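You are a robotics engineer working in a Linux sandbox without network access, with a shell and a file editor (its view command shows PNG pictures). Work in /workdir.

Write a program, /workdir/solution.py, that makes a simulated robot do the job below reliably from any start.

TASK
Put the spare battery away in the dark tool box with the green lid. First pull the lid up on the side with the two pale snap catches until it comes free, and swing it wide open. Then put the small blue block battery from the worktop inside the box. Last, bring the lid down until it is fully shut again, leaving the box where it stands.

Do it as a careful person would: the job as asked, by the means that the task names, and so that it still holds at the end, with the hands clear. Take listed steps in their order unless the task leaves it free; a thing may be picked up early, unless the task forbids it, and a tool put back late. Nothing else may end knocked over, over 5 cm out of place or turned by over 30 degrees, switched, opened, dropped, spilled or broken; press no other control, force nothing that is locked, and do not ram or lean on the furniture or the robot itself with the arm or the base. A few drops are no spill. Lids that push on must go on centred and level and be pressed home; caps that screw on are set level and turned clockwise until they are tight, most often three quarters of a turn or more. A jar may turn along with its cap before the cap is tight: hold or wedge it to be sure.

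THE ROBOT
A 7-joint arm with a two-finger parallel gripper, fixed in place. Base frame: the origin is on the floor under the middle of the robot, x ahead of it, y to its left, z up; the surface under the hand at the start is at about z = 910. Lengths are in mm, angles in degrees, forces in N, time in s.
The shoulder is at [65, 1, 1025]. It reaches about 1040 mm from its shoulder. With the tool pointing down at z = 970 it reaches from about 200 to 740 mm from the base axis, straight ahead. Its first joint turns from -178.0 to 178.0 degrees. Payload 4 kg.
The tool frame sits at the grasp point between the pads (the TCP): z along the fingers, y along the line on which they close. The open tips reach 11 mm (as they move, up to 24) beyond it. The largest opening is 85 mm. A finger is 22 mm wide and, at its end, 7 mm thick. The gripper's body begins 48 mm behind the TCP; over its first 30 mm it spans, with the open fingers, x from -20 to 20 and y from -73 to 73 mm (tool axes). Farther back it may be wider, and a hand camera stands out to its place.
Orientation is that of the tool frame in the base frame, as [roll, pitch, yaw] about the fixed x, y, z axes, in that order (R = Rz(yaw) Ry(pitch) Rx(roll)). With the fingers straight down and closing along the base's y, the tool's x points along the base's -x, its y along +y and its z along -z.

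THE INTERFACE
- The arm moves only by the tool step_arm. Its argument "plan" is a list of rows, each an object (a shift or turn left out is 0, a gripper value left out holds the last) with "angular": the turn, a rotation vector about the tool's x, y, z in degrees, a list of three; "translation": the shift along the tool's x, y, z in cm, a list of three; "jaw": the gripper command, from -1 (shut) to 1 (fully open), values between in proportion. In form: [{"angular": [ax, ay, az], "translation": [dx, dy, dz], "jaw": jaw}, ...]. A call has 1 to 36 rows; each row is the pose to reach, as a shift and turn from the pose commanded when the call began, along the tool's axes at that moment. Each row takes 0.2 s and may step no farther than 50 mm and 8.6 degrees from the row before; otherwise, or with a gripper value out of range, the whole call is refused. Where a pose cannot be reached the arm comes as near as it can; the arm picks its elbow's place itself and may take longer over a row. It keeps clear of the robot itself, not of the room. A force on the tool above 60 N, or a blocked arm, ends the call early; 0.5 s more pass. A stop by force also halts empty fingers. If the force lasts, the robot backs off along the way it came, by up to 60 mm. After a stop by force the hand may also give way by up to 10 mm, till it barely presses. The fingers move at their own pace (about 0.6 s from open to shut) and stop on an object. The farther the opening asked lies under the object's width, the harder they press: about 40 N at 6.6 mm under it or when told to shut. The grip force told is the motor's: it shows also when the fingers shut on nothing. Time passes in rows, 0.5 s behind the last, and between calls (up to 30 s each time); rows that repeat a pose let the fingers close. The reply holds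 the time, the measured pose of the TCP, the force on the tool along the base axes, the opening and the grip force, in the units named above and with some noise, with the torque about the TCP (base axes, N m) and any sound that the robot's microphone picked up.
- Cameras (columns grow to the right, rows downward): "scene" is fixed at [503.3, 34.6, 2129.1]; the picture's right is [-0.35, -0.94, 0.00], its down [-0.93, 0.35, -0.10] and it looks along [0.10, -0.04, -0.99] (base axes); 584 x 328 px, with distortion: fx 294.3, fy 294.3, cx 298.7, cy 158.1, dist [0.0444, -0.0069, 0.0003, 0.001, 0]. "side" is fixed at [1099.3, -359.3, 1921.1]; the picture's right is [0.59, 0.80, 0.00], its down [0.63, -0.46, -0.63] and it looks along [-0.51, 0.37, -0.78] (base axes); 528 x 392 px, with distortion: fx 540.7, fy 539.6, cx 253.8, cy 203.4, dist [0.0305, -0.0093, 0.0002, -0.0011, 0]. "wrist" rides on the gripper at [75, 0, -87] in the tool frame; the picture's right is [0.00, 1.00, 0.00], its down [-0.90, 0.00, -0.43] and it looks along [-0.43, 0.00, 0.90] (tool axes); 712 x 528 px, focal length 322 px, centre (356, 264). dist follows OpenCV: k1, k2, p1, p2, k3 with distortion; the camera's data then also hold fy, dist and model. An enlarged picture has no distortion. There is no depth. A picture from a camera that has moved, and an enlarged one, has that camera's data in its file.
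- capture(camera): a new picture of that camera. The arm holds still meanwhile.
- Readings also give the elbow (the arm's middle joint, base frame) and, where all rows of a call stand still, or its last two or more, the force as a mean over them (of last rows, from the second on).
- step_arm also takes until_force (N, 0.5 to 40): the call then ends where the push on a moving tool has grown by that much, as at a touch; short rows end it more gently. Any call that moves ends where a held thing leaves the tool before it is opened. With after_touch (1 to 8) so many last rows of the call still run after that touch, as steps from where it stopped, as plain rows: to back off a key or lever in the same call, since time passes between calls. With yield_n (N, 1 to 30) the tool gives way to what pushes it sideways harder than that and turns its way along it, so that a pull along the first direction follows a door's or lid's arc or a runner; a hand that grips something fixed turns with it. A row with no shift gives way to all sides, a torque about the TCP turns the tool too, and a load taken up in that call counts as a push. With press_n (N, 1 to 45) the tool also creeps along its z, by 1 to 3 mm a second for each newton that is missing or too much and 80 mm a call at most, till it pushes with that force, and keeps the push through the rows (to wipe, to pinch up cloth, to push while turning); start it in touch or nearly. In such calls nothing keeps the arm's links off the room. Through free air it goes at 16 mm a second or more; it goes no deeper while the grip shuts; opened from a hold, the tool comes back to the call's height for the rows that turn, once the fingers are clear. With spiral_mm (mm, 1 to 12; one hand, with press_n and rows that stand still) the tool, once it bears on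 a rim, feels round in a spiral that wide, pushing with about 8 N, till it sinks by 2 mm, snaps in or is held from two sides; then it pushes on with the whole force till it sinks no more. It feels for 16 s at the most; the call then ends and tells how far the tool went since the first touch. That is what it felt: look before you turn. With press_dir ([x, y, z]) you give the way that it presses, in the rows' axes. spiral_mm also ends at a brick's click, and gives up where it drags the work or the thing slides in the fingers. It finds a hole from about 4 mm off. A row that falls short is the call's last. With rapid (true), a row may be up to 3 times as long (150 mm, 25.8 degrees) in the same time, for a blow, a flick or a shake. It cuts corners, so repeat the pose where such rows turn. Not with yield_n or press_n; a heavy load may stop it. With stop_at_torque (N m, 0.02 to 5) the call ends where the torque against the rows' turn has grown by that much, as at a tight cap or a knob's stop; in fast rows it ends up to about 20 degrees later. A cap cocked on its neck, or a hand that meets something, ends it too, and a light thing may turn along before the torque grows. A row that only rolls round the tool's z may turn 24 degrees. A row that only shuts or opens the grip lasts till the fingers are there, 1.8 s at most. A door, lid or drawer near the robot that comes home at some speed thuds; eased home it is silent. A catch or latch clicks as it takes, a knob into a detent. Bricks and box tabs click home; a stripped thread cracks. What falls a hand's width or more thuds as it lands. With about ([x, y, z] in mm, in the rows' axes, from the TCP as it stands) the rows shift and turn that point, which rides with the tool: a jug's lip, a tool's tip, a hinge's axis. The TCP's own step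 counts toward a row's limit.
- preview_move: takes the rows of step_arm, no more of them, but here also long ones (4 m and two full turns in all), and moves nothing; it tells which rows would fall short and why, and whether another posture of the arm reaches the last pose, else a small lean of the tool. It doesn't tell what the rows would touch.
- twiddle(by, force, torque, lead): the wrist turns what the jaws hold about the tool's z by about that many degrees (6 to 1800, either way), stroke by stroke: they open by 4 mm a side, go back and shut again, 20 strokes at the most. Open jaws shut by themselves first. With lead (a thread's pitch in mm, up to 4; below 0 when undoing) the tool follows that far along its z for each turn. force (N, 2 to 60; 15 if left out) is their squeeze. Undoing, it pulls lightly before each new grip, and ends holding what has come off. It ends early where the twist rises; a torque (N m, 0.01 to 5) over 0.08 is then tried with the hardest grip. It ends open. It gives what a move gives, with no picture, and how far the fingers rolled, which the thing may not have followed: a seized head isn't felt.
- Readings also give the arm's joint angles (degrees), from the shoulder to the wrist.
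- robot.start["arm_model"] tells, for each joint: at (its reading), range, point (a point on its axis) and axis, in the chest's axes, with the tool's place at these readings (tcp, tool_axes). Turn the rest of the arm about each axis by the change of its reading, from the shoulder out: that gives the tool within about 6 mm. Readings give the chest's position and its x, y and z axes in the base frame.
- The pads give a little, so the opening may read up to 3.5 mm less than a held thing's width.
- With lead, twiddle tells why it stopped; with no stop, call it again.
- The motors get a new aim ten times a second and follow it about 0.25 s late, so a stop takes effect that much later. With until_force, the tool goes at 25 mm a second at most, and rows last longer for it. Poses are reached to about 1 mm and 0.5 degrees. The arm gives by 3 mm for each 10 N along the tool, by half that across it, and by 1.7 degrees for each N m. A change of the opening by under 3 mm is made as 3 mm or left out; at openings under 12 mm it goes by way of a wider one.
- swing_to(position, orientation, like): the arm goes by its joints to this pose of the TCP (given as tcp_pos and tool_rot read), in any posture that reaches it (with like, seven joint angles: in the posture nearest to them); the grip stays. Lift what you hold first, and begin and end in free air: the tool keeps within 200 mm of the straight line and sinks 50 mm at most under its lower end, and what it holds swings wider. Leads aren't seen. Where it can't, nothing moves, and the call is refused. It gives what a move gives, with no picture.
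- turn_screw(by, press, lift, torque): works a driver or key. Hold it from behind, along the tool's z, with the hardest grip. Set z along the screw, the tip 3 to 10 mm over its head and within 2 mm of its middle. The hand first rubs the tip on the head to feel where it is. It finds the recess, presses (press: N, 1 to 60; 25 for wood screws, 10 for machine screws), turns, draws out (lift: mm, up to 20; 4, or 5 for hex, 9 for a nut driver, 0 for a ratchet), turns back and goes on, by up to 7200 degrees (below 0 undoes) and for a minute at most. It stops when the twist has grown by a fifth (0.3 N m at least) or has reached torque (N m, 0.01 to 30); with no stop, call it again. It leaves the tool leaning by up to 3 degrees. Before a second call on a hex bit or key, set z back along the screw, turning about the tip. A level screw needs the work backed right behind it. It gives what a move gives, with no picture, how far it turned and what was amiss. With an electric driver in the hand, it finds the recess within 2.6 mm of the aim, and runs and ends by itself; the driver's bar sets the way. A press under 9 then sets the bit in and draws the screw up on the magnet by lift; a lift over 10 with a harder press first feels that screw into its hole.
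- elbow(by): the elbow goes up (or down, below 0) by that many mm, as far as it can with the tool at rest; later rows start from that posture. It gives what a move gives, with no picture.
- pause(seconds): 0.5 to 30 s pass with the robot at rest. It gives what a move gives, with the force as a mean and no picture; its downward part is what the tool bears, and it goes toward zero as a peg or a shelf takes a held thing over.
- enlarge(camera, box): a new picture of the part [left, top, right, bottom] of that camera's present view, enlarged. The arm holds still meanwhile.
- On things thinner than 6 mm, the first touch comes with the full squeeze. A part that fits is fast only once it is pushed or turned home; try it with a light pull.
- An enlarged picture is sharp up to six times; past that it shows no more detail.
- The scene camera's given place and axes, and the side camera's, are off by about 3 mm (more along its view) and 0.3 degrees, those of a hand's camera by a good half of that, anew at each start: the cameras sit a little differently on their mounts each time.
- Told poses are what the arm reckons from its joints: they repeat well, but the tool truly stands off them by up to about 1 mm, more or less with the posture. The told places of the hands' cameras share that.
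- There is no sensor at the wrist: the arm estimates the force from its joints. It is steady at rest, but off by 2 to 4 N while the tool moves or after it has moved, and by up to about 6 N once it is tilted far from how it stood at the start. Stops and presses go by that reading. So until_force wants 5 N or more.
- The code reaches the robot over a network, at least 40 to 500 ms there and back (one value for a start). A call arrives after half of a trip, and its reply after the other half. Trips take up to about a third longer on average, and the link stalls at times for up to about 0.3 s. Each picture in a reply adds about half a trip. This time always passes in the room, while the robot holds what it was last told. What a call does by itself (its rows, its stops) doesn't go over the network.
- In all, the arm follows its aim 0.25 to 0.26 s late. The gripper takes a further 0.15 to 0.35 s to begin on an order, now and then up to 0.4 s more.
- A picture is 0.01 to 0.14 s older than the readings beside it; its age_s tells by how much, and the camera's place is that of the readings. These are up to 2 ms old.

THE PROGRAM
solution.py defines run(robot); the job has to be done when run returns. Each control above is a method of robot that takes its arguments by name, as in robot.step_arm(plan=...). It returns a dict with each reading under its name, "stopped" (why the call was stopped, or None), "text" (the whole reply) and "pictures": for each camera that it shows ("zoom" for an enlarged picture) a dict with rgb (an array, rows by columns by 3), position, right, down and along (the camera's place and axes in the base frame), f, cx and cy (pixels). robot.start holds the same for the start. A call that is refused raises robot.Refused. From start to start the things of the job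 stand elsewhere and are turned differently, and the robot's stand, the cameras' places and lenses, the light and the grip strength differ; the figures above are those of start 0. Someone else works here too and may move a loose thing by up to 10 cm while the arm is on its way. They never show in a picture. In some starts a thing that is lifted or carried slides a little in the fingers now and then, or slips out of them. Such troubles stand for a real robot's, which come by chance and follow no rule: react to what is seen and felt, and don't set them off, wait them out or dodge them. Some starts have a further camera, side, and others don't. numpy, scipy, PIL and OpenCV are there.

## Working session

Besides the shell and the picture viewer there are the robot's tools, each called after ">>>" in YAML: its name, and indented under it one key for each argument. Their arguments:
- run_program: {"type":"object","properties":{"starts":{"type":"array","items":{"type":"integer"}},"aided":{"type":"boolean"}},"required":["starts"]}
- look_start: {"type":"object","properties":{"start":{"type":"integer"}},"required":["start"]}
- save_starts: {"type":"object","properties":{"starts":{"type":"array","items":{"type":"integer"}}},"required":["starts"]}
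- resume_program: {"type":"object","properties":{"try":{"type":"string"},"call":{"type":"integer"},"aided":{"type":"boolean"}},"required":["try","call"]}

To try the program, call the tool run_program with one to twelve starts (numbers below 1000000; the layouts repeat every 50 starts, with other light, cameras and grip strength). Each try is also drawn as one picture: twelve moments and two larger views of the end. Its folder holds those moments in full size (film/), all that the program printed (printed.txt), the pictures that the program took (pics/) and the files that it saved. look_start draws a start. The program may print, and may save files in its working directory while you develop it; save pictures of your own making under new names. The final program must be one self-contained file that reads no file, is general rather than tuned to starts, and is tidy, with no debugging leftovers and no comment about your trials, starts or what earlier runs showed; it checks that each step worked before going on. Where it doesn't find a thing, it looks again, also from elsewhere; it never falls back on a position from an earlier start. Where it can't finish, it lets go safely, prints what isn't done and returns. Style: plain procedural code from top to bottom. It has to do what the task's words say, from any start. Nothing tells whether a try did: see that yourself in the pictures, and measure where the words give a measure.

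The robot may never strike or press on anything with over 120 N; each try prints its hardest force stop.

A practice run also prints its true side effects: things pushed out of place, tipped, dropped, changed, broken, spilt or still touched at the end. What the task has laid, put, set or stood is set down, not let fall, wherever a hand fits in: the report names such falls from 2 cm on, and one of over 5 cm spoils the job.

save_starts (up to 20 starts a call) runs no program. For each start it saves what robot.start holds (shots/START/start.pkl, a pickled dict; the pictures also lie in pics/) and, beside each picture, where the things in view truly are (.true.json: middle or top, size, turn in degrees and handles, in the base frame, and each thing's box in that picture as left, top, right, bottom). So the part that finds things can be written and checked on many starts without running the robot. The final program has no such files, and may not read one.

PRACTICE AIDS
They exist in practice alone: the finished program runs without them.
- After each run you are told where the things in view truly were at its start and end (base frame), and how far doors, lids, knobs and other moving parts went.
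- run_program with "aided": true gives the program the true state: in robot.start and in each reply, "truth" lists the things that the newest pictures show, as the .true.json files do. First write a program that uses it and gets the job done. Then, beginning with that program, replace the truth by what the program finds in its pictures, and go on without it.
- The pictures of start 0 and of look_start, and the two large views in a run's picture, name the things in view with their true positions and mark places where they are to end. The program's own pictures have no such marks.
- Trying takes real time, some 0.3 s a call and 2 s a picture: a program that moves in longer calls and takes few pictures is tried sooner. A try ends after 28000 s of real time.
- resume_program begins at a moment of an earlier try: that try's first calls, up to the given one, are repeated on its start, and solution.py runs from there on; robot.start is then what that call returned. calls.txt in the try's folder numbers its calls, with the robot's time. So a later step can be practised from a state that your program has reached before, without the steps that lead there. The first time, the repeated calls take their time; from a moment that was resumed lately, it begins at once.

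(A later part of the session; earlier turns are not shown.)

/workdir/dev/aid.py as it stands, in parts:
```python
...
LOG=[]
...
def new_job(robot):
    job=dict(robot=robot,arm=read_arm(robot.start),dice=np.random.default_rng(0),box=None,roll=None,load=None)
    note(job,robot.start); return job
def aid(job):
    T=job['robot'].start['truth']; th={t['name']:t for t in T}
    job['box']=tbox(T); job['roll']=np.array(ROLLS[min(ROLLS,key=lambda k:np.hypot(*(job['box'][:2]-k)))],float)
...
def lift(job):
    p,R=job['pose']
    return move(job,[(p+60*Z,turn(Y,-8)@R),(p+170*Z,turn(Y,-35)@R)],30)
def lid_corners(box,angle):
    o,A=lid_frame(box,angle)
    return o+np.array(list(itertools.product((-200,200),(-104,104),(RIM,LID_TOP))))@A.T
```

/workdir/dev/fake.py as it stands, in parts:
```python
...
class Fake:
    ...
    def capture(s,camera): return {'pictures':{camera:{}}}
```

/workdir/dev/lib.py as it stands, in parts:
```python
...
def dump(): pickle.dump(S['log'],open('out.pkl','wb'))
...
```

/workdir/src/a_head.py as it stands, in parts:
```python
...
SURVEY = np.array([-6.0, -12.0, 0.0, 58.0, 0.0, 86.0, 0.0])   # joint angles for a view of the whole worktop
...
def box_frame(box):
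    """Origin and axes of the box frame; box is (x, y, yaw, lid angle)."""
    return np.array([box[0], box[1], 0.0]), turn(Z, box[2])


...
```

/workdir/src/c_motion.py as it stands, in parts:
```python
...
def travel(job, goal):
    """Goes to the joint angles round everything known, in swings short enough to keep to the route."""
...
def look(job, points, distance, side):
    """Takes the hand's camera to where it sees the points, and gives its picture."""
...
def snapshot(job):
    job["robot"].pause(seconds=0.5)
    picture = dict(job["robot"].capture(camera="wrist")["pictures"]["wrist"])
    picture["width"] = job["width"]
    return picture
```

```bash
cd /workdir && cat src/c_motion.py src/d_seeing.py src/e_grips.py src/f_battery.py
```

```text
# ---------------------------------------------------------------- moving

def measured(reply):
    return np.array(reply["tcp_pos"]), Rotation.from_euler("xyz", reply["tool_rot"], degrees=True).as_matrix()


def note(job, reply, aim=None):
    """Keeps the arm's readings; without an aim, the next rows start from the measured pose."""
    job["reply"], job["width"] = reply, reply["width"]
    job["pose"] = aim or measured(reply)
    job["joints"] = inverse(job["arm"], measured(reply), np.array([reply["joint angles"]]), 5)[0][0]


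def set_opening(job, width):
    note(job, job["robot"].step_arm(plan=[{"jaw": width / 42.5 - 1}] * 3), job["pose"])
    return job["width"]


def move(job, poses, pace=20.0, **stop):
    """Takes the tool through the poses at so many mm a row; tells whether it got to the last."""
    path = [job["pose"]]
    for place, axes in poses:
        last = path[-1]
        twist = Rotation.from_matrix(last[1].T @ axes).as_rotvec(degrees=True)
        rows = int(max(np.linalg.norm(place - last[0]) / pace, np.linalg.norm(twist) / min(pace / 3.5, 8))) + 1
        path += [(last[0] + part * (place - last[0]),
                  last[1] @ Rotation.from_rotvec(part * twist, degrees=True).as_matrix())
                 for part in np.arange(1, rows + 1) / rows]
    for first in range(1, len(path), 36):
        (origin, frame), piece = path[first - 1], path[first:first + 36]
        plan = [{"translation": ((place - origin) @ frame / 10).tolist(),
                 "angular": Rotation.from_matrix(frame.T @ axes).as_rotvec(degrees=True).tolist()}
                for place, axes in piece]
        reply = job["robot"].step_arm(plan=plan, **stop)
        if reply["stopped"] or "out of reach" in reply["text"]:
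            note(job, reply)
            return False
        note(job, reply, piece[-1])
    return True


def moving_shape(job):
    shape = np.vstack([hand_points(job["width"]), finger_points(job["width"])])
    return shape if job["load"] is None else np.vstack([shape, job["load"]])


def posture_gap(job, joints, shape):
    tcp, tool, _, _ = forward(job["arm"], joints)
    angle = 0 if job["box"] is None else job["box"][3]
    return np.minimum(hand_gap(job, angle, (tcp, tool), shape), links_gap(job, angle, joints) + 15), tcp


def joint_line(start, end):
    return np.linspace(start, end, int(np.abs(end - start) @ JOINT_LEVERS / 18) + 2)


def find_route(job, goal):
    """Joint angles to pass through, with more room asked for the farther they are from both ends."""
    arm, shape = job["arm"], moving_shape(job)
    ends = np.array([job["joints"], goal])
    end_gaps, end_places = posture_gap(job, ends, shape)

    def free_part(start, end):
        line = joint_line(start, end)
        gaps, places = posture_gap(job, line, shape)
        needed = (end_gaps - 2 + 0.1 * np.linalg.norm(places[:, None] - end_places, axis=2)).min(1).clip(max=30)
        count = np.argmin(np.append(gaps[1:] >= needed[1:], False))
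        return line[count], count == len(line) - 1

    def grow(tree, aim):
        branch = min(tree, key=lambda branch: np.abs(branch[-1] - aim) @ JOINT_LEVERS)
        reached, whole = free_part(branch[-1], aim)
        tree.append(branch + [reached])
        return whole

    trees = [[ends[0]]], [[ends[1]]]
    for attempt in range(600):
        one, other = trees if attempt % 2 else trees[::-1]
        if attempt:
            middle = ends[0] + np.clip(job["dice"].uniform(-0.5, 1.5), 0, 1) * (ends[1] - ends[0])
            grow(one, np.clip(middle + job["dice"].normal(0, 12 + attempt / 8, 7), *(arm["range"] + (4, -4)).T))
        if grow(other, one[-1][-1]):
            route = trees[0][-1] + trees[1][-1][::-1][1:]
            short = [0]
            while short[-1] < len(route) - 1:
                short.append(next(i for i in range(len(route) - 1, short[-1], -1)
                                  if i == short[-1] + 1 or free_part(route[short[-1]], route[i])[1]))
            return [route[i] for i in short]
    return None


def swing(job, joints):
    tcp, tool, _, _ = forward(job["arm"], joints[None])
    with warnings.catch_warnings():
        warnings.simplefilter("ignore")
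        angles = Rotation.from_matrix(tool[0]).as_euler("xyz", degrees=True)
    try:
        reply = job["robot"].swing_to(position=tcp[0].tolist(), orientation=angles.tolist(), like=joints.tolist())
    except job["robot"].Refused:
        return False
    note(job, reply, None if reply["stopped"] else (tcp[0], tool[0]))
    elbows = forward(job["arm"], np.array([job["joints"], joints]))[2][:, 3]
    return not reply["stopped"] and np.linalg.norm(elbows[0] - elbows[1]) < 50


def travel(job, goal):
    """Goes to the joint angles round everything known, in swings short enough to keep to the route."""
    for _ in range(4):
        route = find_route(job, goal)
        if route is None:
            return False
        stops = [joints for start, end in zip(route, route[1:])
                 for joints in np.linspace(start, end, int(np.abs(end - start) @ JOINT_LEVERS / 450) + 2)[1:]]
        if all(swing(job, joints) for joints in stops):
            return True
    return False


def plan_look(job, points, distance, side):
    """Postures, the best first, from which the hand's camera sees the points from about that far and side."""
    arm, dice, count = job["arm"], job["dice"], 6000
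    middle = np.mean(points, axis=0)
    toward = unit(unit(side) + dice.normal(size=(count, 3)) * dice.uniform(0.05, 0.7, (count, 1)))
    nearness = dice.uniform(0.75, 1.3, count)
    eyes = middle + toward * distance * nearness[:, None]
    closing = unit(np.cross(toward, dice.normal(size=(count, 3))))
    tool = np.stack([np.cross(toward, closing), closing, -toward], axis=2) @ turn(Y, 7)
    tcp = eyes - tool @ CAMERA
    right, down, along = np.moveaxis((points - eyes[:, None]) @ tool @ CAMERA_AXES.T, 2, 0)
    framed = ((np.abs(right) < along) & (down > -0.78 * along) & (down < 0.08 * along)).mean(1)
    stretch = np.linalg.norm(tcp - WRIST_LENGTH * tool[:, :, 2] - arm["points"][1], axis=1)
    score = (4 * framed - 2 * np.linalg.norm(toward - unit(side), axis=1) - np.abs(nearness - 1)
             - 10 * ((stretch > 700) | (stretch < 330) | (toward[:, 2] < 0.3)))
    chosen = np.argsort(-score * dice.uniform(0.8, 1, count))[:150]
    tcp, tool, eyes, score = tcp[chosen], tool[chosen], eyes[chosen], score[chosen]
    joints, reached = inverse(arm, (tcp, tool), np.tile([job["joints"], SURVEY], (75, 1)), 40)
    limits = np.minimum(joints - arm["range"][:, 0], arm["range"][:, 1] - joints).min(1)
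    good = reached & (limits > 5) & (posture_gap(job, joints, moving_shape(job))[0] > 32)
    if job["box"] is not None:
        sight = np.linspace(eyes, middle + 60 * toward[chosen], 40, axis=1)
        good &= box_gap(job["box"], job["box"][3], sight).min(1) > 0
    score -= (np.abs(joints - job["joints"]) + np.abs(joints - SURVEY) / 2) @ JOINT_LEVERS / 3000
    return joints[good][np.argsort(-score[good])]


def look(job, points, distance, side):
    """Takes the hand's camera to where it sees the points, and gives its picture."""
    for lean in (0, 0.5, 1.5):
        postures = plan_look(job, np.reshape(points, (-1, 3)), distance, unit(side) + lean * (Z - X))
        if len(postures) and travel(job, postures[0]):
            break
    return snapshot(job)


def snapshot(job):
    job["robot"].pause(seconds=0.5)
    picture = dict(job["robot"].capture(camera="wrist")["pictures"]["wrist"])
    picture["width"] = job["width"]
    return picture


# ---------------------------------------------------------------- seeing

def project(picture, points):
    """Pixel places of points in a picture; what lies behind the camera lands far outside it."""
    local = (points - np.array(picture["position"])) @ np.array([picture[k] for k in ("right", "down", "along")]).T
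    x, y = np.moveaxis(local[..., :2] / local[..., 2:].clip(1), -1, 0)
    k1, k2 = picture.get("dist", (0, 0))[:2]
    square = (x * x + y * y).clip(max=2)
    bend = 1 + k1 * square + k2 * square ** 2
    return np.stack([picture["cx"] + picture["f"] * x * bend,
                     picture["cy"] + picture.get("fy", picture["f"]) * y * bend], axis=-1) - 0.5


def at_height(picture, pixels, height):
    """Where the rays through these pixels meet a level plane."""
    x = (pixels[..., 0] + 0.5 - picture["cx"]) / picture["f"]
    y = (pixels[..., 1] + 0.5 - picture["cy"]) / picture.get("fy", picture["f"])
    bend = 1 + picture.get("dist", (0,))[0] * (x * x + y * y) * 0.9
    rays = np.stack([x / bend, y / bend, np.ones_like(x)], -1) @ [picture[k] for k in ("right", "down", "along")]
    return picture["position"] + rays * (height - picture["position"][2]) / rays[..., 2:].clip(max=-0.01)


def colours(picture):
    return np.moveaxis(cv2.GaussianBlur(np.asarray(picture["rgb"], np.float32), (0, 0), 0.7), 2, 0)


def patches(mask, least):
    """The outlines of the mask's connected parts of at least that many pixels."""
    found = cv2.findContours(mask.astype(np.uint8), cv2.RETR_EXTERNAL, cv2.CHAIN_APPROX_NONE)[0]
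    return [outline[:, 0] for outline in found if cv2.contourArea(outline) >= least]


def beyond_hull(pixels, corners):
    """How far each pixel lies outside the convex hull of the corners; inside counts below zero."""
    hull = corners[cv2.convexHull(corners.astype(np.float32), returnPoints=False)[:, 0]]
    normals = unit((np.roll(hull, -1, axis=0) - hull)[:, ::-1] * (1, -1))
    return (pixels @ normals.T - (hull * normals).sum(1)).max(1)


def lid_outline(picture):
    """Pixels on the rim of the largest green patch, less those that a hollow or the frame's edge makes."""
    red, green, blue = colours(picture)
    excess = green - np.maximum(red, blue * 0.9)
    mask = cv2.morphologyEx((excess > 3 + 0.1 * green).astype(np.uint8), cv2.MORPH_OPEN, np.ones((3, 3)))
    outlines = patches(mask, 500)
    if not outlines:
        return np.zeros((0, 2))
    outline = max(outlines, key=lambda o: (excess * cv2.fillPoly(np.zeros_like(mask), [o], 1)).sum()).astype(float)
    framed = (outline > 1).all(1) & (outline < np.array(mask.shape[::-1]) - 2).all(1)
    return outline[framed & (beyond_hull(outline, outline) > -3)][::3]


# ---------------------------------------------------------------- ways to hold the lid

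def lip_grip(side, slant, dip, flip, shift):
    """A pinch across the lip, the tool slanted along the box; a dipped tool takes the lip's near end."""
    dipped = turn(Y, side * dip)
    axes = dipped @ tool_axes(heading(side * slant - 90), flip * Z)
    over = -1 if dip < 0 else 1
    width = (LIP_THICK + 6 * np.sin(np.radians(abs(dip)))) / np.cos(np.radians(dip))
    edge = np.array([side * shift, FACE, LIP_Z - over * LIP_THICK / 2])
    corner = tip_reach(width) * axes[:, 2] - 11 * np.sign(axes[1, 0]) * axes[:, 0]
    return {"name": (side * slant, dip, flip, shift),
            "pose": (edge + dipped @ (6 * side, 0, over * width / 2) - corner, axes), "out": 13 * Y,
            "width": width, "open": width + 15 / np.cos(np.radians(dip)),
            "cost": (10 + abs(dip) / 10 + abs(slant - 72) / 4 if dip
                     else abs(slant - 40) / 10 + abs(shift + 6) / 10)}


def handle_grip(side, lean, flip):
    """The carrying handle between the pads, for where no hand fits in beside the lip."""
    axes = turn(Y, -side * lean) @ tool_axes(-Z, flip * Y)
    tips = np.array([0, 0, LID_TOP + 6 + 11 * np.sin(np.radians(lean))])
    return {"name": ("handle", side * lean, flip), "pose": (tips - tip_reach(HANDLE_WIDTH) * axes[:, 2], axes),
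            "out": 35 * Z, "width": HANDLE_WIDTH, "open": 50, "cost": 40 + abs(lean - 30) / 10}


def lid_grips():
    both = (1, -1)
    grips = [lip_grip(side, slant, 0, flip, shift) for side, slant, flip, shift in
             itertools.product(both, (15, 25, 33, 40, 45, 50, 55, 60, 64), both, (-6, -26, 14))]
    grips += [lip_grip(side, slant, dip, flip, -LIP_HALF) for side, slant, dip, flip in
              itertools.product(both, (68, 72, 76, 80), (-45, -30, -15, 20, 28, 35, 42, 50), both)]
    grips += [handle_grip(side, lean, flip) for side, lean, flip in itertools.product(both, (0, 20, 40, 55), both)]
    return sorted(grips, key=lambda grip: grip["cost"])


def grip_pose(box, grip, angle, out=0.0):
    """The tool's pose in this grip, or that share of its way out of it."""
    place, axes = grip["pose"]
    return placed(lid_frame(box, angle), (place + out * grip["out"], axes))


def widest_angle(job):
    """How far the lid opens before it meets its stop or the kitchen roll."""
    rings = np.array([[*job["roll"], 0] + radius * heading(around) + z * Z for around in range(0, 360, 10)
                      for radius, z in ((ROLL_RADIUS, ROLL_TOP), (ROLL_RADIUS, ROLL_TOP - 25), (12, POLE_TOP))])
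    return next((angle for angle in np.arange(BALANCE, WIDE) if box_gap(job["box"], angle, rings).min() < 0), WIDE)


def plan_swing(job, start, end):
    """The best grip that takes the lid from one angle to another, with the posture to begin in."""
    box, best = job["box"], None
    arc = list(np.linspace(start, end, int(abs(end - start) / 8) + 2))
    angles = [start] + arc + [end]
    for grip in lid_grips():
        if best and best[0] > 20 - grip["cost"]:
            break
        poses = [grip_pose(box, grip, angle, i in (0, len(angles) - 1)) for i, angle in enumerate(angles)]
        shape = hand_points(grip["open"])
        gap = min(hand_gap(job, angle, pose, shape)[0] for pose, angle in zip(poses, angles))
        if gap < 1:
            continue
        joints, spare = posture_for(job, poses, angles)
        score = min(spare, 12) + min(gap, 8) - grip["cost"]
        if joints is not None and (not best or score > best[0]):
            best = score, grip, joints
    return best


# ---------------------------------------------------------------- ways to hold the battery

def battery_pose(foot, height, width, bearing, pitch, back=0.0):
    """The tool's pose round a battery that stands on this point, the fingers pitched toward the bearing."""
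    axes = turn(Z, bearing) @ turn(Y, -pitch) @ tool_axes(-Z, -Y)
    past_middle = (height / 2 - 3 - 11 * abs(np.sin(np.radians(pitch)))) / np.cos(np.radians(pitch))
    return foot + height / 2 * Z + (past_middle - tip_reach(width) - back) * axes[:, 2], axes


def plan_entry(job, foot, grasp, bearing, back):
    """How much room the hand has on a straight way in, with the poses on that way."""
    poses = [battery_pose(foot, grasp["height"], grasp["width"], bearing, grasp["pitch"], part)
             for part in np.linspace(back, 0, 7)]
    places, axes = np.array([pose[0] for pose in poses]), np.array([pose[1] for pose in poses])
    fingers = places[:, None] + finger_points(grasp["open"]) @ poses[0][1].T
    angle = job["box"][3]
    return min(hand_gap(job, angle, (places, axes), hand_points(grasp["open"])).min(),
               box_gap(job["box"], angle, fingers).min()), poses


def plan_setting_down(job, grasp):
    """Where on the box's floor this grasp can lay the battery: the poses in, and the first posture."""
    origin, axes = box_frame(job["box"])
    back = (RIM + 35 - BOX_FLOOR) / np.cos(np.radians(grasp["pitch"]))
    ways = []
    for along, across, bearing in itertools.product((-120, -80, -40, 0, 40, 80, 120), (0, 15), range(0, 360, 45)):
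        foot = origin + axes @ (along, across, BOX_FLOOR)
        gap, poses = plan_entry(job, foot, grasp, job["box"][2] + bearing, back)
        stretch = max(np.linalg.norm(place - WRIST_LENGTH * tool[:, 2] - job["arm"]["points"][1])
                      for place, tool in poses)
        if gap > 5 and stretch < 720:
            ways.append((min(gap, 20) - abs(along) / 40 - max(stretch - 620, 0) / 10, poses))
    for score, poses in sorted(ways, key=lambda way: -way[0])[:10]:
        joints, spare = posture_for(job, poses, [job["box"][3]] * len(poses))
        if joints is not None:
            return score + min(spare, 12), poses, joints
    return None


def plan_picking(job, battery, picture):
    """The best grasp of the battery that also lets the hand into the box."""
    ways, into_box = [], {}
    for quarter, pitch in itertools.product(range(4), (0, 15, 30, 45)):
        width = battery["size"][1 - quarter % 2]
        grasp = {"height": battery["size"][2], "width": width, "open": width + 16, "pitch": pitch,
                 "bearing": battery["yaw"] + 90 * quarter}
        gap, poses = plan_entry(job, battery["foot"], grasp, grasp["bearing"], 75)
        if gap > 2:
            crowded = clutter_under(picture, battery, poses, grasp["open"])
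            ways.append((min(gap, 15) - 150 * crowded - width / 4 - abs(pitch - 15) / 8, grasp, poses))
    best = None
    for score, grasp, poses in sorted(ways, key=lambda way: -way[0]):
        if best and best[0] > score + 38:
            break
        joints, spare = posture_for(job, poses, [job["box"][3]] * len(poses))
        if joints is None:
            continue
        kind = grasp["width"], grasp["pitch"]
        if kind not in into_box:
            into_box[kind] = plan_setting_down(job, grasp)
        if into_box[kind] and (not best or score + min(spare, 12) + into_box[kind][0] > best[0]):
            best = score + min(spare, 12) + into_box[kind][0], grasp, joints
    return best
```

```bash
cd /workdir && cat dev/aid.py dev/f1.py dev/fake.py dev/shape.py dev/mk.sh dev/mont.py
```

```text
ROLLS={(784, -90): (680, -460), (780, -86): (780, -460), (680, -106): (680, -410), (585, -70): (780, -410), (500, -240): (680, -460), (751, -143): (730, -460), (796, -158): (730, -510), (824, -146): (730, -460), (659, -225): (780, -460), (668, -155): (680, -460), (491, -167): (730, -460), (752, -150): (730, -410), (529, -40): (730, -410), (707, -200): (730, -510), (548, -117): (680, -460), (862, -151): (780, -460), (757, -95): (680, -410), (741, -114): (730, -410), (824, -171): (730, -460), (642, 23): (680, -410), (682, -122): (730, -460), (788, -61): (730, -460), (725, -208): (730, -460), (811, -94): (780, -410), (604, -221): (730, -510), (766, -160): (780, -460), (667, -150): (680, -410), (772, -107): (780, -510), (557, -175): (680, -460), (599, -173): (730, -460)}
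import pickle
np.set_printoptions(precision=1,suppress=True,linewidth=200)
LOG=[]
def tbox(things):
    th={t['name']:t for t in things}
    H=np.array(th['tool box lid']['handles'][0]); piv=np.array(th['tool box lid']['pivot']); ax=np.array(th['tool box lid']['axis'])
    c=np.array(th['tool box']['centre']); n=c-piv
    if abs(th['tool box lid']['now'])<1: n=H-piv
    yaw=np.degrees(np.arctan2(n[1],n[0]))-90
    return np.array([*c[:2],yaw,th['tool box lid']['now']])
def truth(job,tag=''):
    r=job['robot'].capture(camera='scene'); th={t['name']:t for t in r['truth']}
    rp=job['reply']
    print(tag,'lid',th.get('tool box lid',{}).get('now'),[th.get('tool box',{}).get(k) for k in ('centre','yaw','tilt')],'w',rp['width'],rp['gripper_force'],'F',rp['wrist_force'],'T',rp['ft_torque'],rp['stopped'] if 'stopped' in rp else '')
    return r['truth']
def new_job(robot):
    job=dict(robot=robot,arm=read_arm(robot.start),dice=np.random.default_rng(0),box=None,roll=None,load=None)
    note(job,robot.start); return job
def aid(job):
    T=job['robot'].start['truth']; th={t['name']:t for t in T}
    job['box']=tbox(T); job['roll']=np.array(ROLLS[min(ROLLS,key=lambda k:np.hypot(*(job['box'][:2]-k)))],float)
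def rec(job,pic,tag):
    r=job['robot'].capture(camera='scene')
    LOG.append(dict(tag=tag,pic=pic,truth=r['truth'],pose=job['pose'],roll=job['roll'])); pickle.dump(LOG,open('out.pkl','wb'))
def lift(job):
    p,R=job['pose']
    return move(job,[(p+60*Z,turn(Y,-8)@R),(p+170*Z,turn(Y,-35)@R)],30)
def lid_corners(box,angle):
    o,A=lid_frame(box,angle)
    return o+np.array(list(itertools.product((-200,200),(-104,104),(RIM,LID_TOP))))@A.T
def stage(job,a,b,plan):
    score,grip,q=plan; box=job['box']
    print('STAGE',a,b,grip['name'],round(score),'expect width',round(grip['width'],1))
    set_opening(job,grip['open'])
    print(' travel',travel(job,q))
    move(job,[grip_pose(box,grip,a,1)],5)
    seat=-1.5/np.linalg.norm(grip['out'])
    move(job,[grip_pose(box,grip,a,seat)]*3,3); truth(job,' seated')
    set_opening(job,0); truth(job,' shut')
    marks=[a+np.sign(b-a)*4,(a+b)/2,b]
    last=a
    for m in marks:
        ok=move(job,[grip_pose(box,grip,t,seat) for t in np.linspace(last,m,int(abs(m-last)/3)+2)[1:]],4 if last==a else 15); last=m
        truth(job,f' at {m} {ok}')
    set_opening(job,grip['open']); truth(job,' opened')
    move(job,[grip_pose(box,grip,b,1)],4); 
    job['robot'].pause(seconds=2)
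    T=truth(job,' left'); job['box'][3]=tbox(T)[3]; job['box'][:2]=tbox(T)[:2]
def run(robot):
    job=new_job(robot)
    print('lift',lift(job))
    pic=look(job,[[450,-500,910],[450,400,910],[950,-500,1000],[950,300,910]],680,(-0.5,0,1)); rec(job,pic,'survey'); print(job['pose'][0],job['joints'])
    aid(job); box=job['box']; n=box_frame(box)[1][:,1]
    rec(job,look(job,lid_corners(box,0),420,Z+0.7*n),'front')
    rec(job,look(job,lid_corners(box,0),420,Z-0.7*n),'back')
    W=widest_angle(job)-2
    whole=plan_swing(job,0,W)
    if whole and whole[0]>-10: stage(job,0,W,whole)
    else:
        stage(job,0,70,plan_swing(job,0,70))
        rec(job,look(job,lid_corners(box,70),480,Z+0.7*n),'half')
        stage(job,box[3],W,plan_swing(job,box[3],W))
    rec(job,look(job,lid_corners(box,box[3]),480,Z+0.7*n),'open')
    o,A=box_frame(box)
    rec(job,look(job,[o+920*Z],400,Z+0.2*n),'inside')
import pickle,time,sys,glob
for f in sorted(glob.glob('/workdir/src/*.py')): exec(compile(open(f).read(),f,'exec'))
exec(open('/workdir/dev/aid.py').read())
Ls=pickle.load(open('/workdir/dev/layouts.pkl','rb'))
class Fake:
    class Refused(Exception): pass
    def __init__(s,i):
        s.start=pickle.load(open(f'/workdir/shots/{i}/start.pkl','rb')); s.start['truth']=list(Ls[i]['th'].values())
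        s.arm=read_arm(s.start); s.q=np.array(s.start['joint angles']); s.w=85.; s.aim=measured(s.start); s.swings=0; s.len=0
    def reply(s,text=''):
        p,R,_,_=forward(s.arm,s.q[None])
        with warnings.catch_warnings():
            warnings.simplefilter('ignore'); e=Rotation.from_matrix(R[0]).as_euler('xyz',degrees=True)
        return {'tcp_pos':p[0].tolist(),'tool_rot':e.tolist(),'joint angles':s.q.tolist(),'width':s.w,'stopped':None,'text':text,'gripper_force':0,'wrist_force':[0,0,0],'ft_torque':[0,0,0]}
    def step_arm(s,plan,**kw):
        p0,R0=s.aim; text=''
        for row in plan:
            s.aim=p0+R0@np.array(row.get('translation',[0,0,0]))*10,R0@Rotation.from_rotvec(row.get('angular',[0,0,0]),degrees=True).as_matrix()
            q,ok=inverse(s.arm,s.aim,s.q[None],10); s.q=q[0]
            if not ok[0]: text='out of reach'
            if 'jaw' in row: s.w=42.5*(1+row['jaw'])
        r=s.reply(text)
        if text: s.aim=measured(r)
        return r
    def swing_to(s,position,orientation,like):
        s.len+=np.abs(s.q-like)@JOINT_LEVERS; s.q=np.array(like); s.swings+=1; r=s.reply(); s.aim=measured(r); return r
    def pause(s,seconds): return s.reply()
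    def capture(s,camera): return {'pictures':{camera:{}}}
exec(open('/workdir/dev/fake.py').read())
data=[]
for f in sorted(glob.glob('runs/01[23]_*/out.pkl')):
    for e in pickle.load(open(f,'rb')):
        if e['tag']!='inside':
            try: data.append((f[5:-8],e['tag'],e['pic'],tbox(e['truth'])))
            except KeyError: pass
def shape(p):
    a0,b0,z1,a1,b1,z2,s,r0,r1,zr=p
    lv=[(a0,b0,zr,r0)]+[(a1-s*(1-np.cos(t)),b1-s*(1-np.cos(t)),z1+(z2-z1)*np.sin(t),r1) for t in np.radians([0,22,45,68,90])]
    t=np.radians(np.linspace(0,90,5))
    return np.array([[sx*(a-r+r*np.cos(k)),sy*(b-r+r*np.sin(k)),RIM+z] for a,b,z,r in lv for k in t for sx in(1,-1) for sy in (1,-1)])
use=[]
for run,tag,pic,b in data:
    o=lid_outline(pic)
    if len(o)>100: use.append((run,tag,pic,b,o))
p0=np.array([200,104,35,196,100,52,15,12,15,0.])
def res1(P,pic,b,o):
    O,A=lid_frame(b,b[3]); return (beyond_hull(o,project(pic,O+P@A.T))+0.5)
def res(x):
    P=shape(x[:10]); out=[]
    for k,(run,tag,pic,b,o) in enumerate(use):
        d=x[10+3*k:13+3*k]; out+= [res1(P,pic,b+[*d,0],o),d*(1,1,3)]
    return np.concatenate(out)
use=[u for u in use if np.median(np.abs(res1(shape(p0),*u[2:])))<6]
r=least_squares(res,np.r_[p0,np.zeros(3*len(use))],loss='cauchy',f_scale=0.8,diff_step=None,max_nfev=30)
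print(r.x[:10].round(1)); P=shape(r.x[:10]); tiles=[]
for k,(run,tag,pic,b,o) in enumerate(use):
    d=r.x[10+3*k:13+3*k]; e=res1(P,pic,b+[*d,0],o); print(run,tag,b.round(1),d.round(1),len(o),(np.abs(e)<1).mean().round(2),np.median(e).round(2))
    im=np.array(pic['rgb'])[...,::-1].copy()
    for q,v in zip(o,e): cv2.circle(im,tuple(q.astype(int)),1,(0,255,255) if abs(v)<1 else (0,0,255) if v>0 else (255,0,0),-1)
    tiles.append(im[:350])
tiles=tiles[:15]
while len(tiles)%3: tiles.append(tiles[0]*0)
cv2.imwrite('dev/t.png',np.vstack([np.hstack(tiles[k:k+3]) for k in range(0,len(tiles),3)]))
#!/bin/bash
cd /workdir
cat src/*.py dev/aid.py dev/$1.py > solution.py
import sys,glob
from PIL import Image, ImageDraw
def mont(files,out,cols=3,w=560):
    ims=[Image.open(f).convert('RGB') for f in files]
    ims=[i.resize((w,int(i.size[1]*w/i.size[0]))) for i in ims]
    h=max(i.size[1] for i in ims)
    im=Image.new('RGB',(w*cols,h*((len(ims)+cols-1)//cols)))
    for j,a in enumerate(ims):
        ImageDraw.Draw(a).text((4,4),files[j].split('/')[-1],fill=(255,255,0)); im.paste(a,((j%cols)*w,(j//cols)*h))
    im.save(out)
if __name__=='__main__':
    mont(sys.argv[3:],'/workdir/dev/t.png',int(sys.argv[1]),int(sys.argv[2]))
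```

```bash
cd /workdir && cat > dev/show.py <<'EOF'
import pickle,sys,glob,cv2,numpy as np
tiles=[]
for f in sorted(glob.glob('runs/01[23]_*/out.pkl')):
    for e in pickle.load(open(f,'rb')):
        if e['tag']==sys.argv[1]:
            im=np.array(e['pic']['rgb'])[...,::-1].copy(); cv2.putText(im,f[5:-8],(5,15),0,0.5,(0,255,255)); tiles.append(im[:400])
while len(tiles)%3: tiles.append(tiles[0]*0)
cv2.imwrite('dev/t.png',np.vstack([np.hstack(tiles[k:k+3]) for k in range(0,len(tiles),3)]))
EOF
python3 dev/show.py survey; ls shots/0 shots/0/pics; cat shots/0/pics/*scene.true.json | head -c 3000
```

```text
shots/0:
pics
start.pkl

shots/0/pics:
000_scene.json
000_scene.png
000_scene.true.json
000_side.json
000_side.png
000_side.true.json
000_wrist.json
000_wrist.png
000_wrist.true.json
{"time_s": 0.0, "things": [{"name": "tool box lid", "centre": [784.0, -91.0, 1077.0], "handles": [[760.0, -194.0, 1040.0]], "moves": "turns", "axis": [-0.98, 0.22, 0.0], "pivot": [807.0, 13.0, 1034.0], "now": -0.0, "shut_open": [0.0, 105.0], "box": [270, 49, 339, 162]}, {"name": "new battery", "centre": [487.0, 197.0, 918.0], "size": [49.0, 26.0, 17.0], "yaw": 100.0, "tilt": 0, "foot_top_z": [910.0, 927.0], "box": [256, 200, 270, 211]}, {"name": "tool box", "centre": [784.0, -90.0, 971.0], "size": [400.0, 208.0, 123.0], "yaw": -13.0, "tilt": 0, "foot_top_z": [910.0, 1033.0], "box": [270, 77, 334, 163]}, {"name": "roasting trivet", "centre": [695.0, 200.0, 922.0], "size": [182.0, 348.0, 27.0], "yaw": -90.0, "tilt": 0, "foot_top_z": [909.0, 936.0], "box": [208, 113, 280, 206]}]}
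```

View /workdir/dev/t.png

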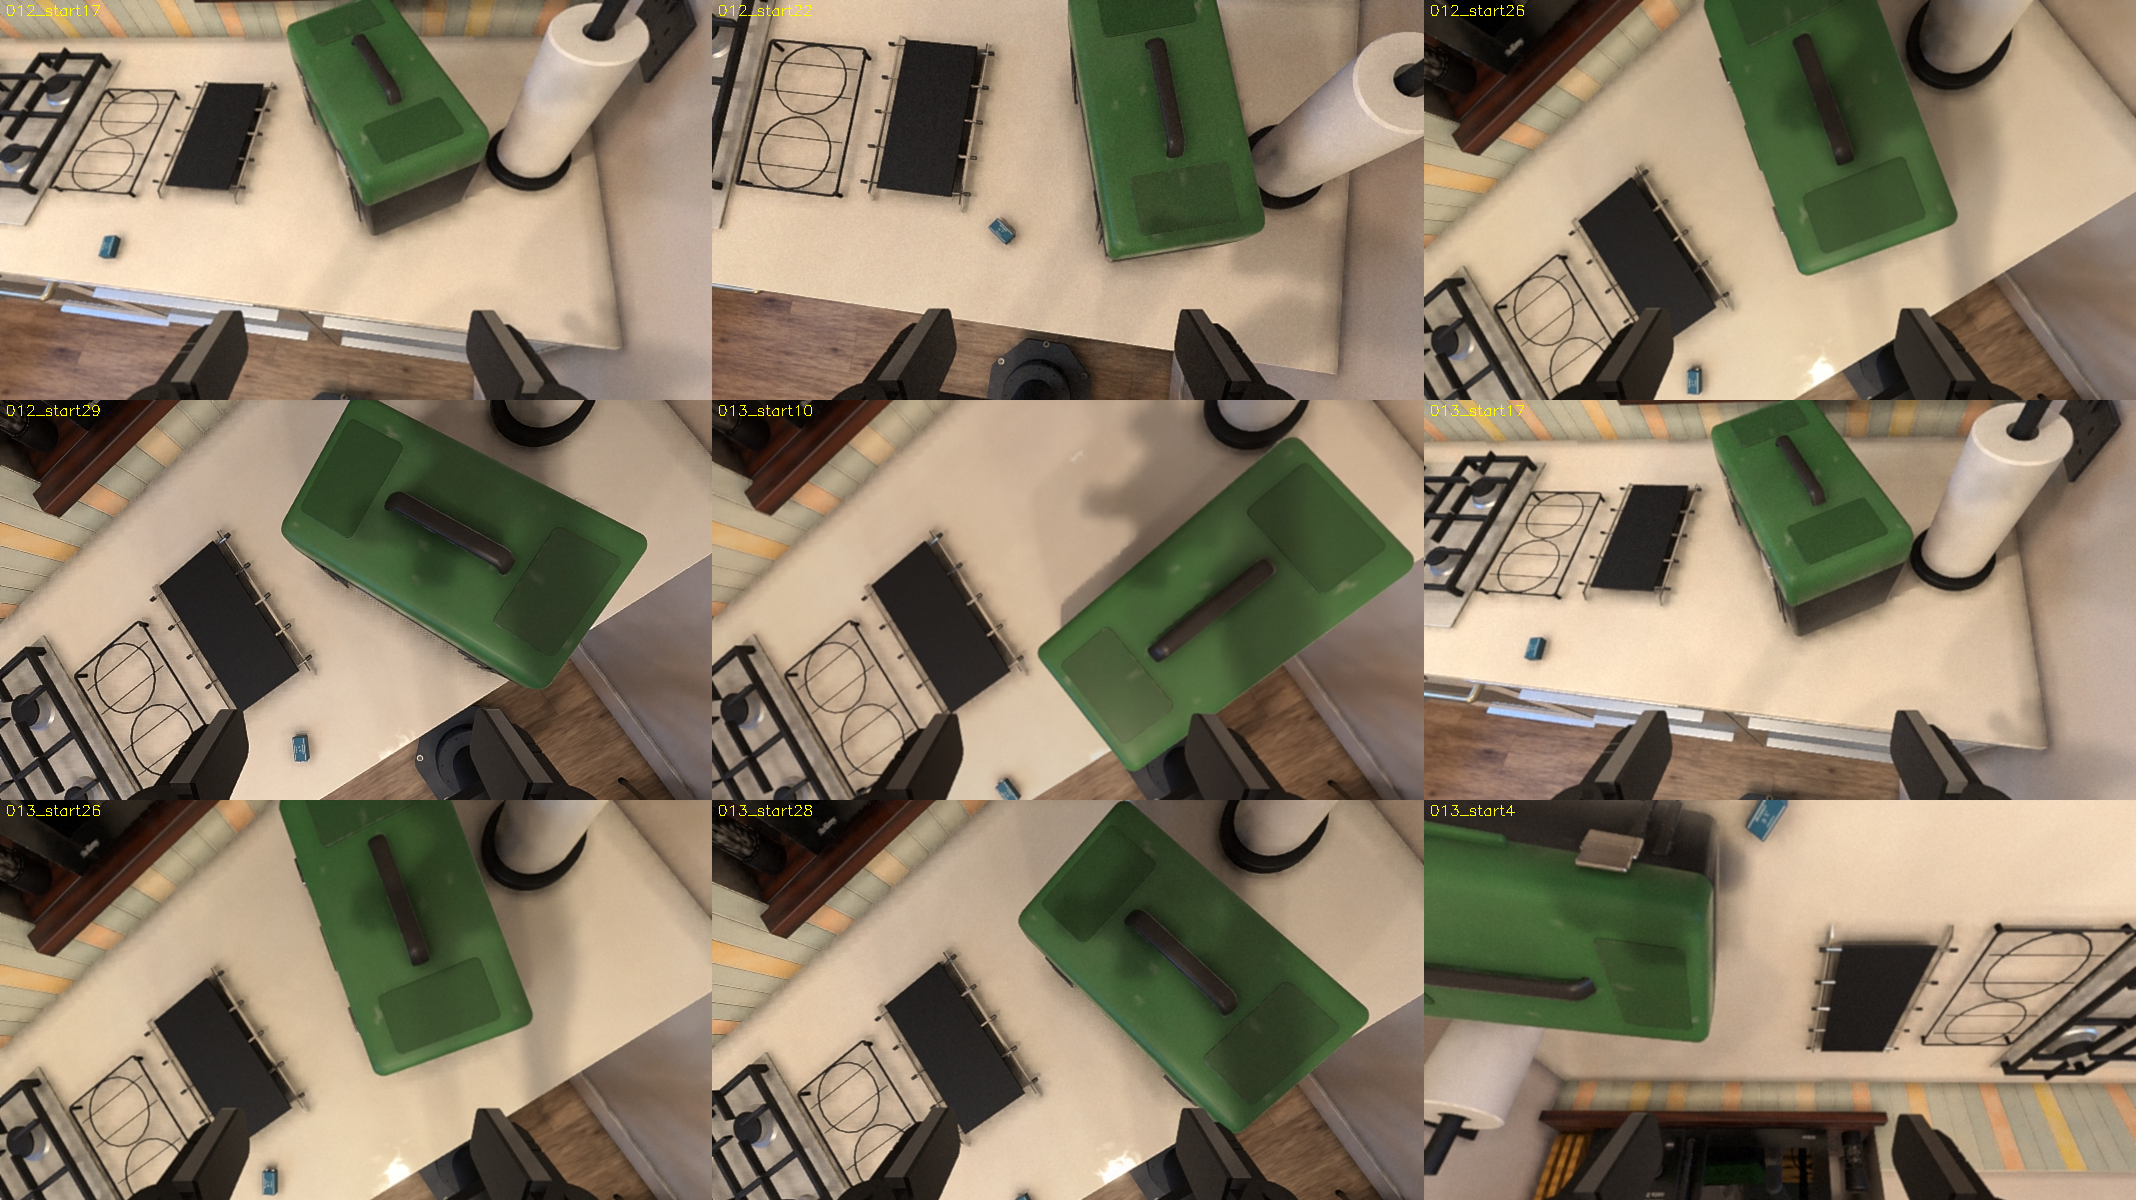

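```bash
cd /workdir && cat > dev/g1.py <<'EOF'
def rec2(job,pic,tag):
    r=job['robot'].capture(camera='scene')
    LOG.append(dict(tag=tag,pic=pic,scene=dict(r['pictures']['scene']),truth=r['truth'],pose=job['pose'],roll=job['roll'])); pickle.dump(LOG,open('out.pkl','wb'))
def run(robot):
    job=new_job(robot)
    print('lift',lift(job))
    print('travel',travel(job,SURVEY))
    rec2(job,snapshot(job),'survey'); print(job['pose'][0],job['joints'])
    aid(job); box=job['box']; n=box_frame(box)[1][:,1]
    s=np.sign(n@(-X+0.6*Y))
    rec2(job,look(job,lid_corners(box,0),450,Z+s*n),'front' if s>0 else 'back')
    rec2(job,look(job,lid_corners(box,0),450,Z-s*n),'front' if s<0 else 'back')
    th={t['name']:t for t in robot.start['truth']+LOG[0]['truth']}
    if 'new battery' in th:
        rec2(job,look(job,th['new battery']['centre'],260,Z),'battery')
EOF
bash dev/mk.sh g1
```

```text
(no output)
```

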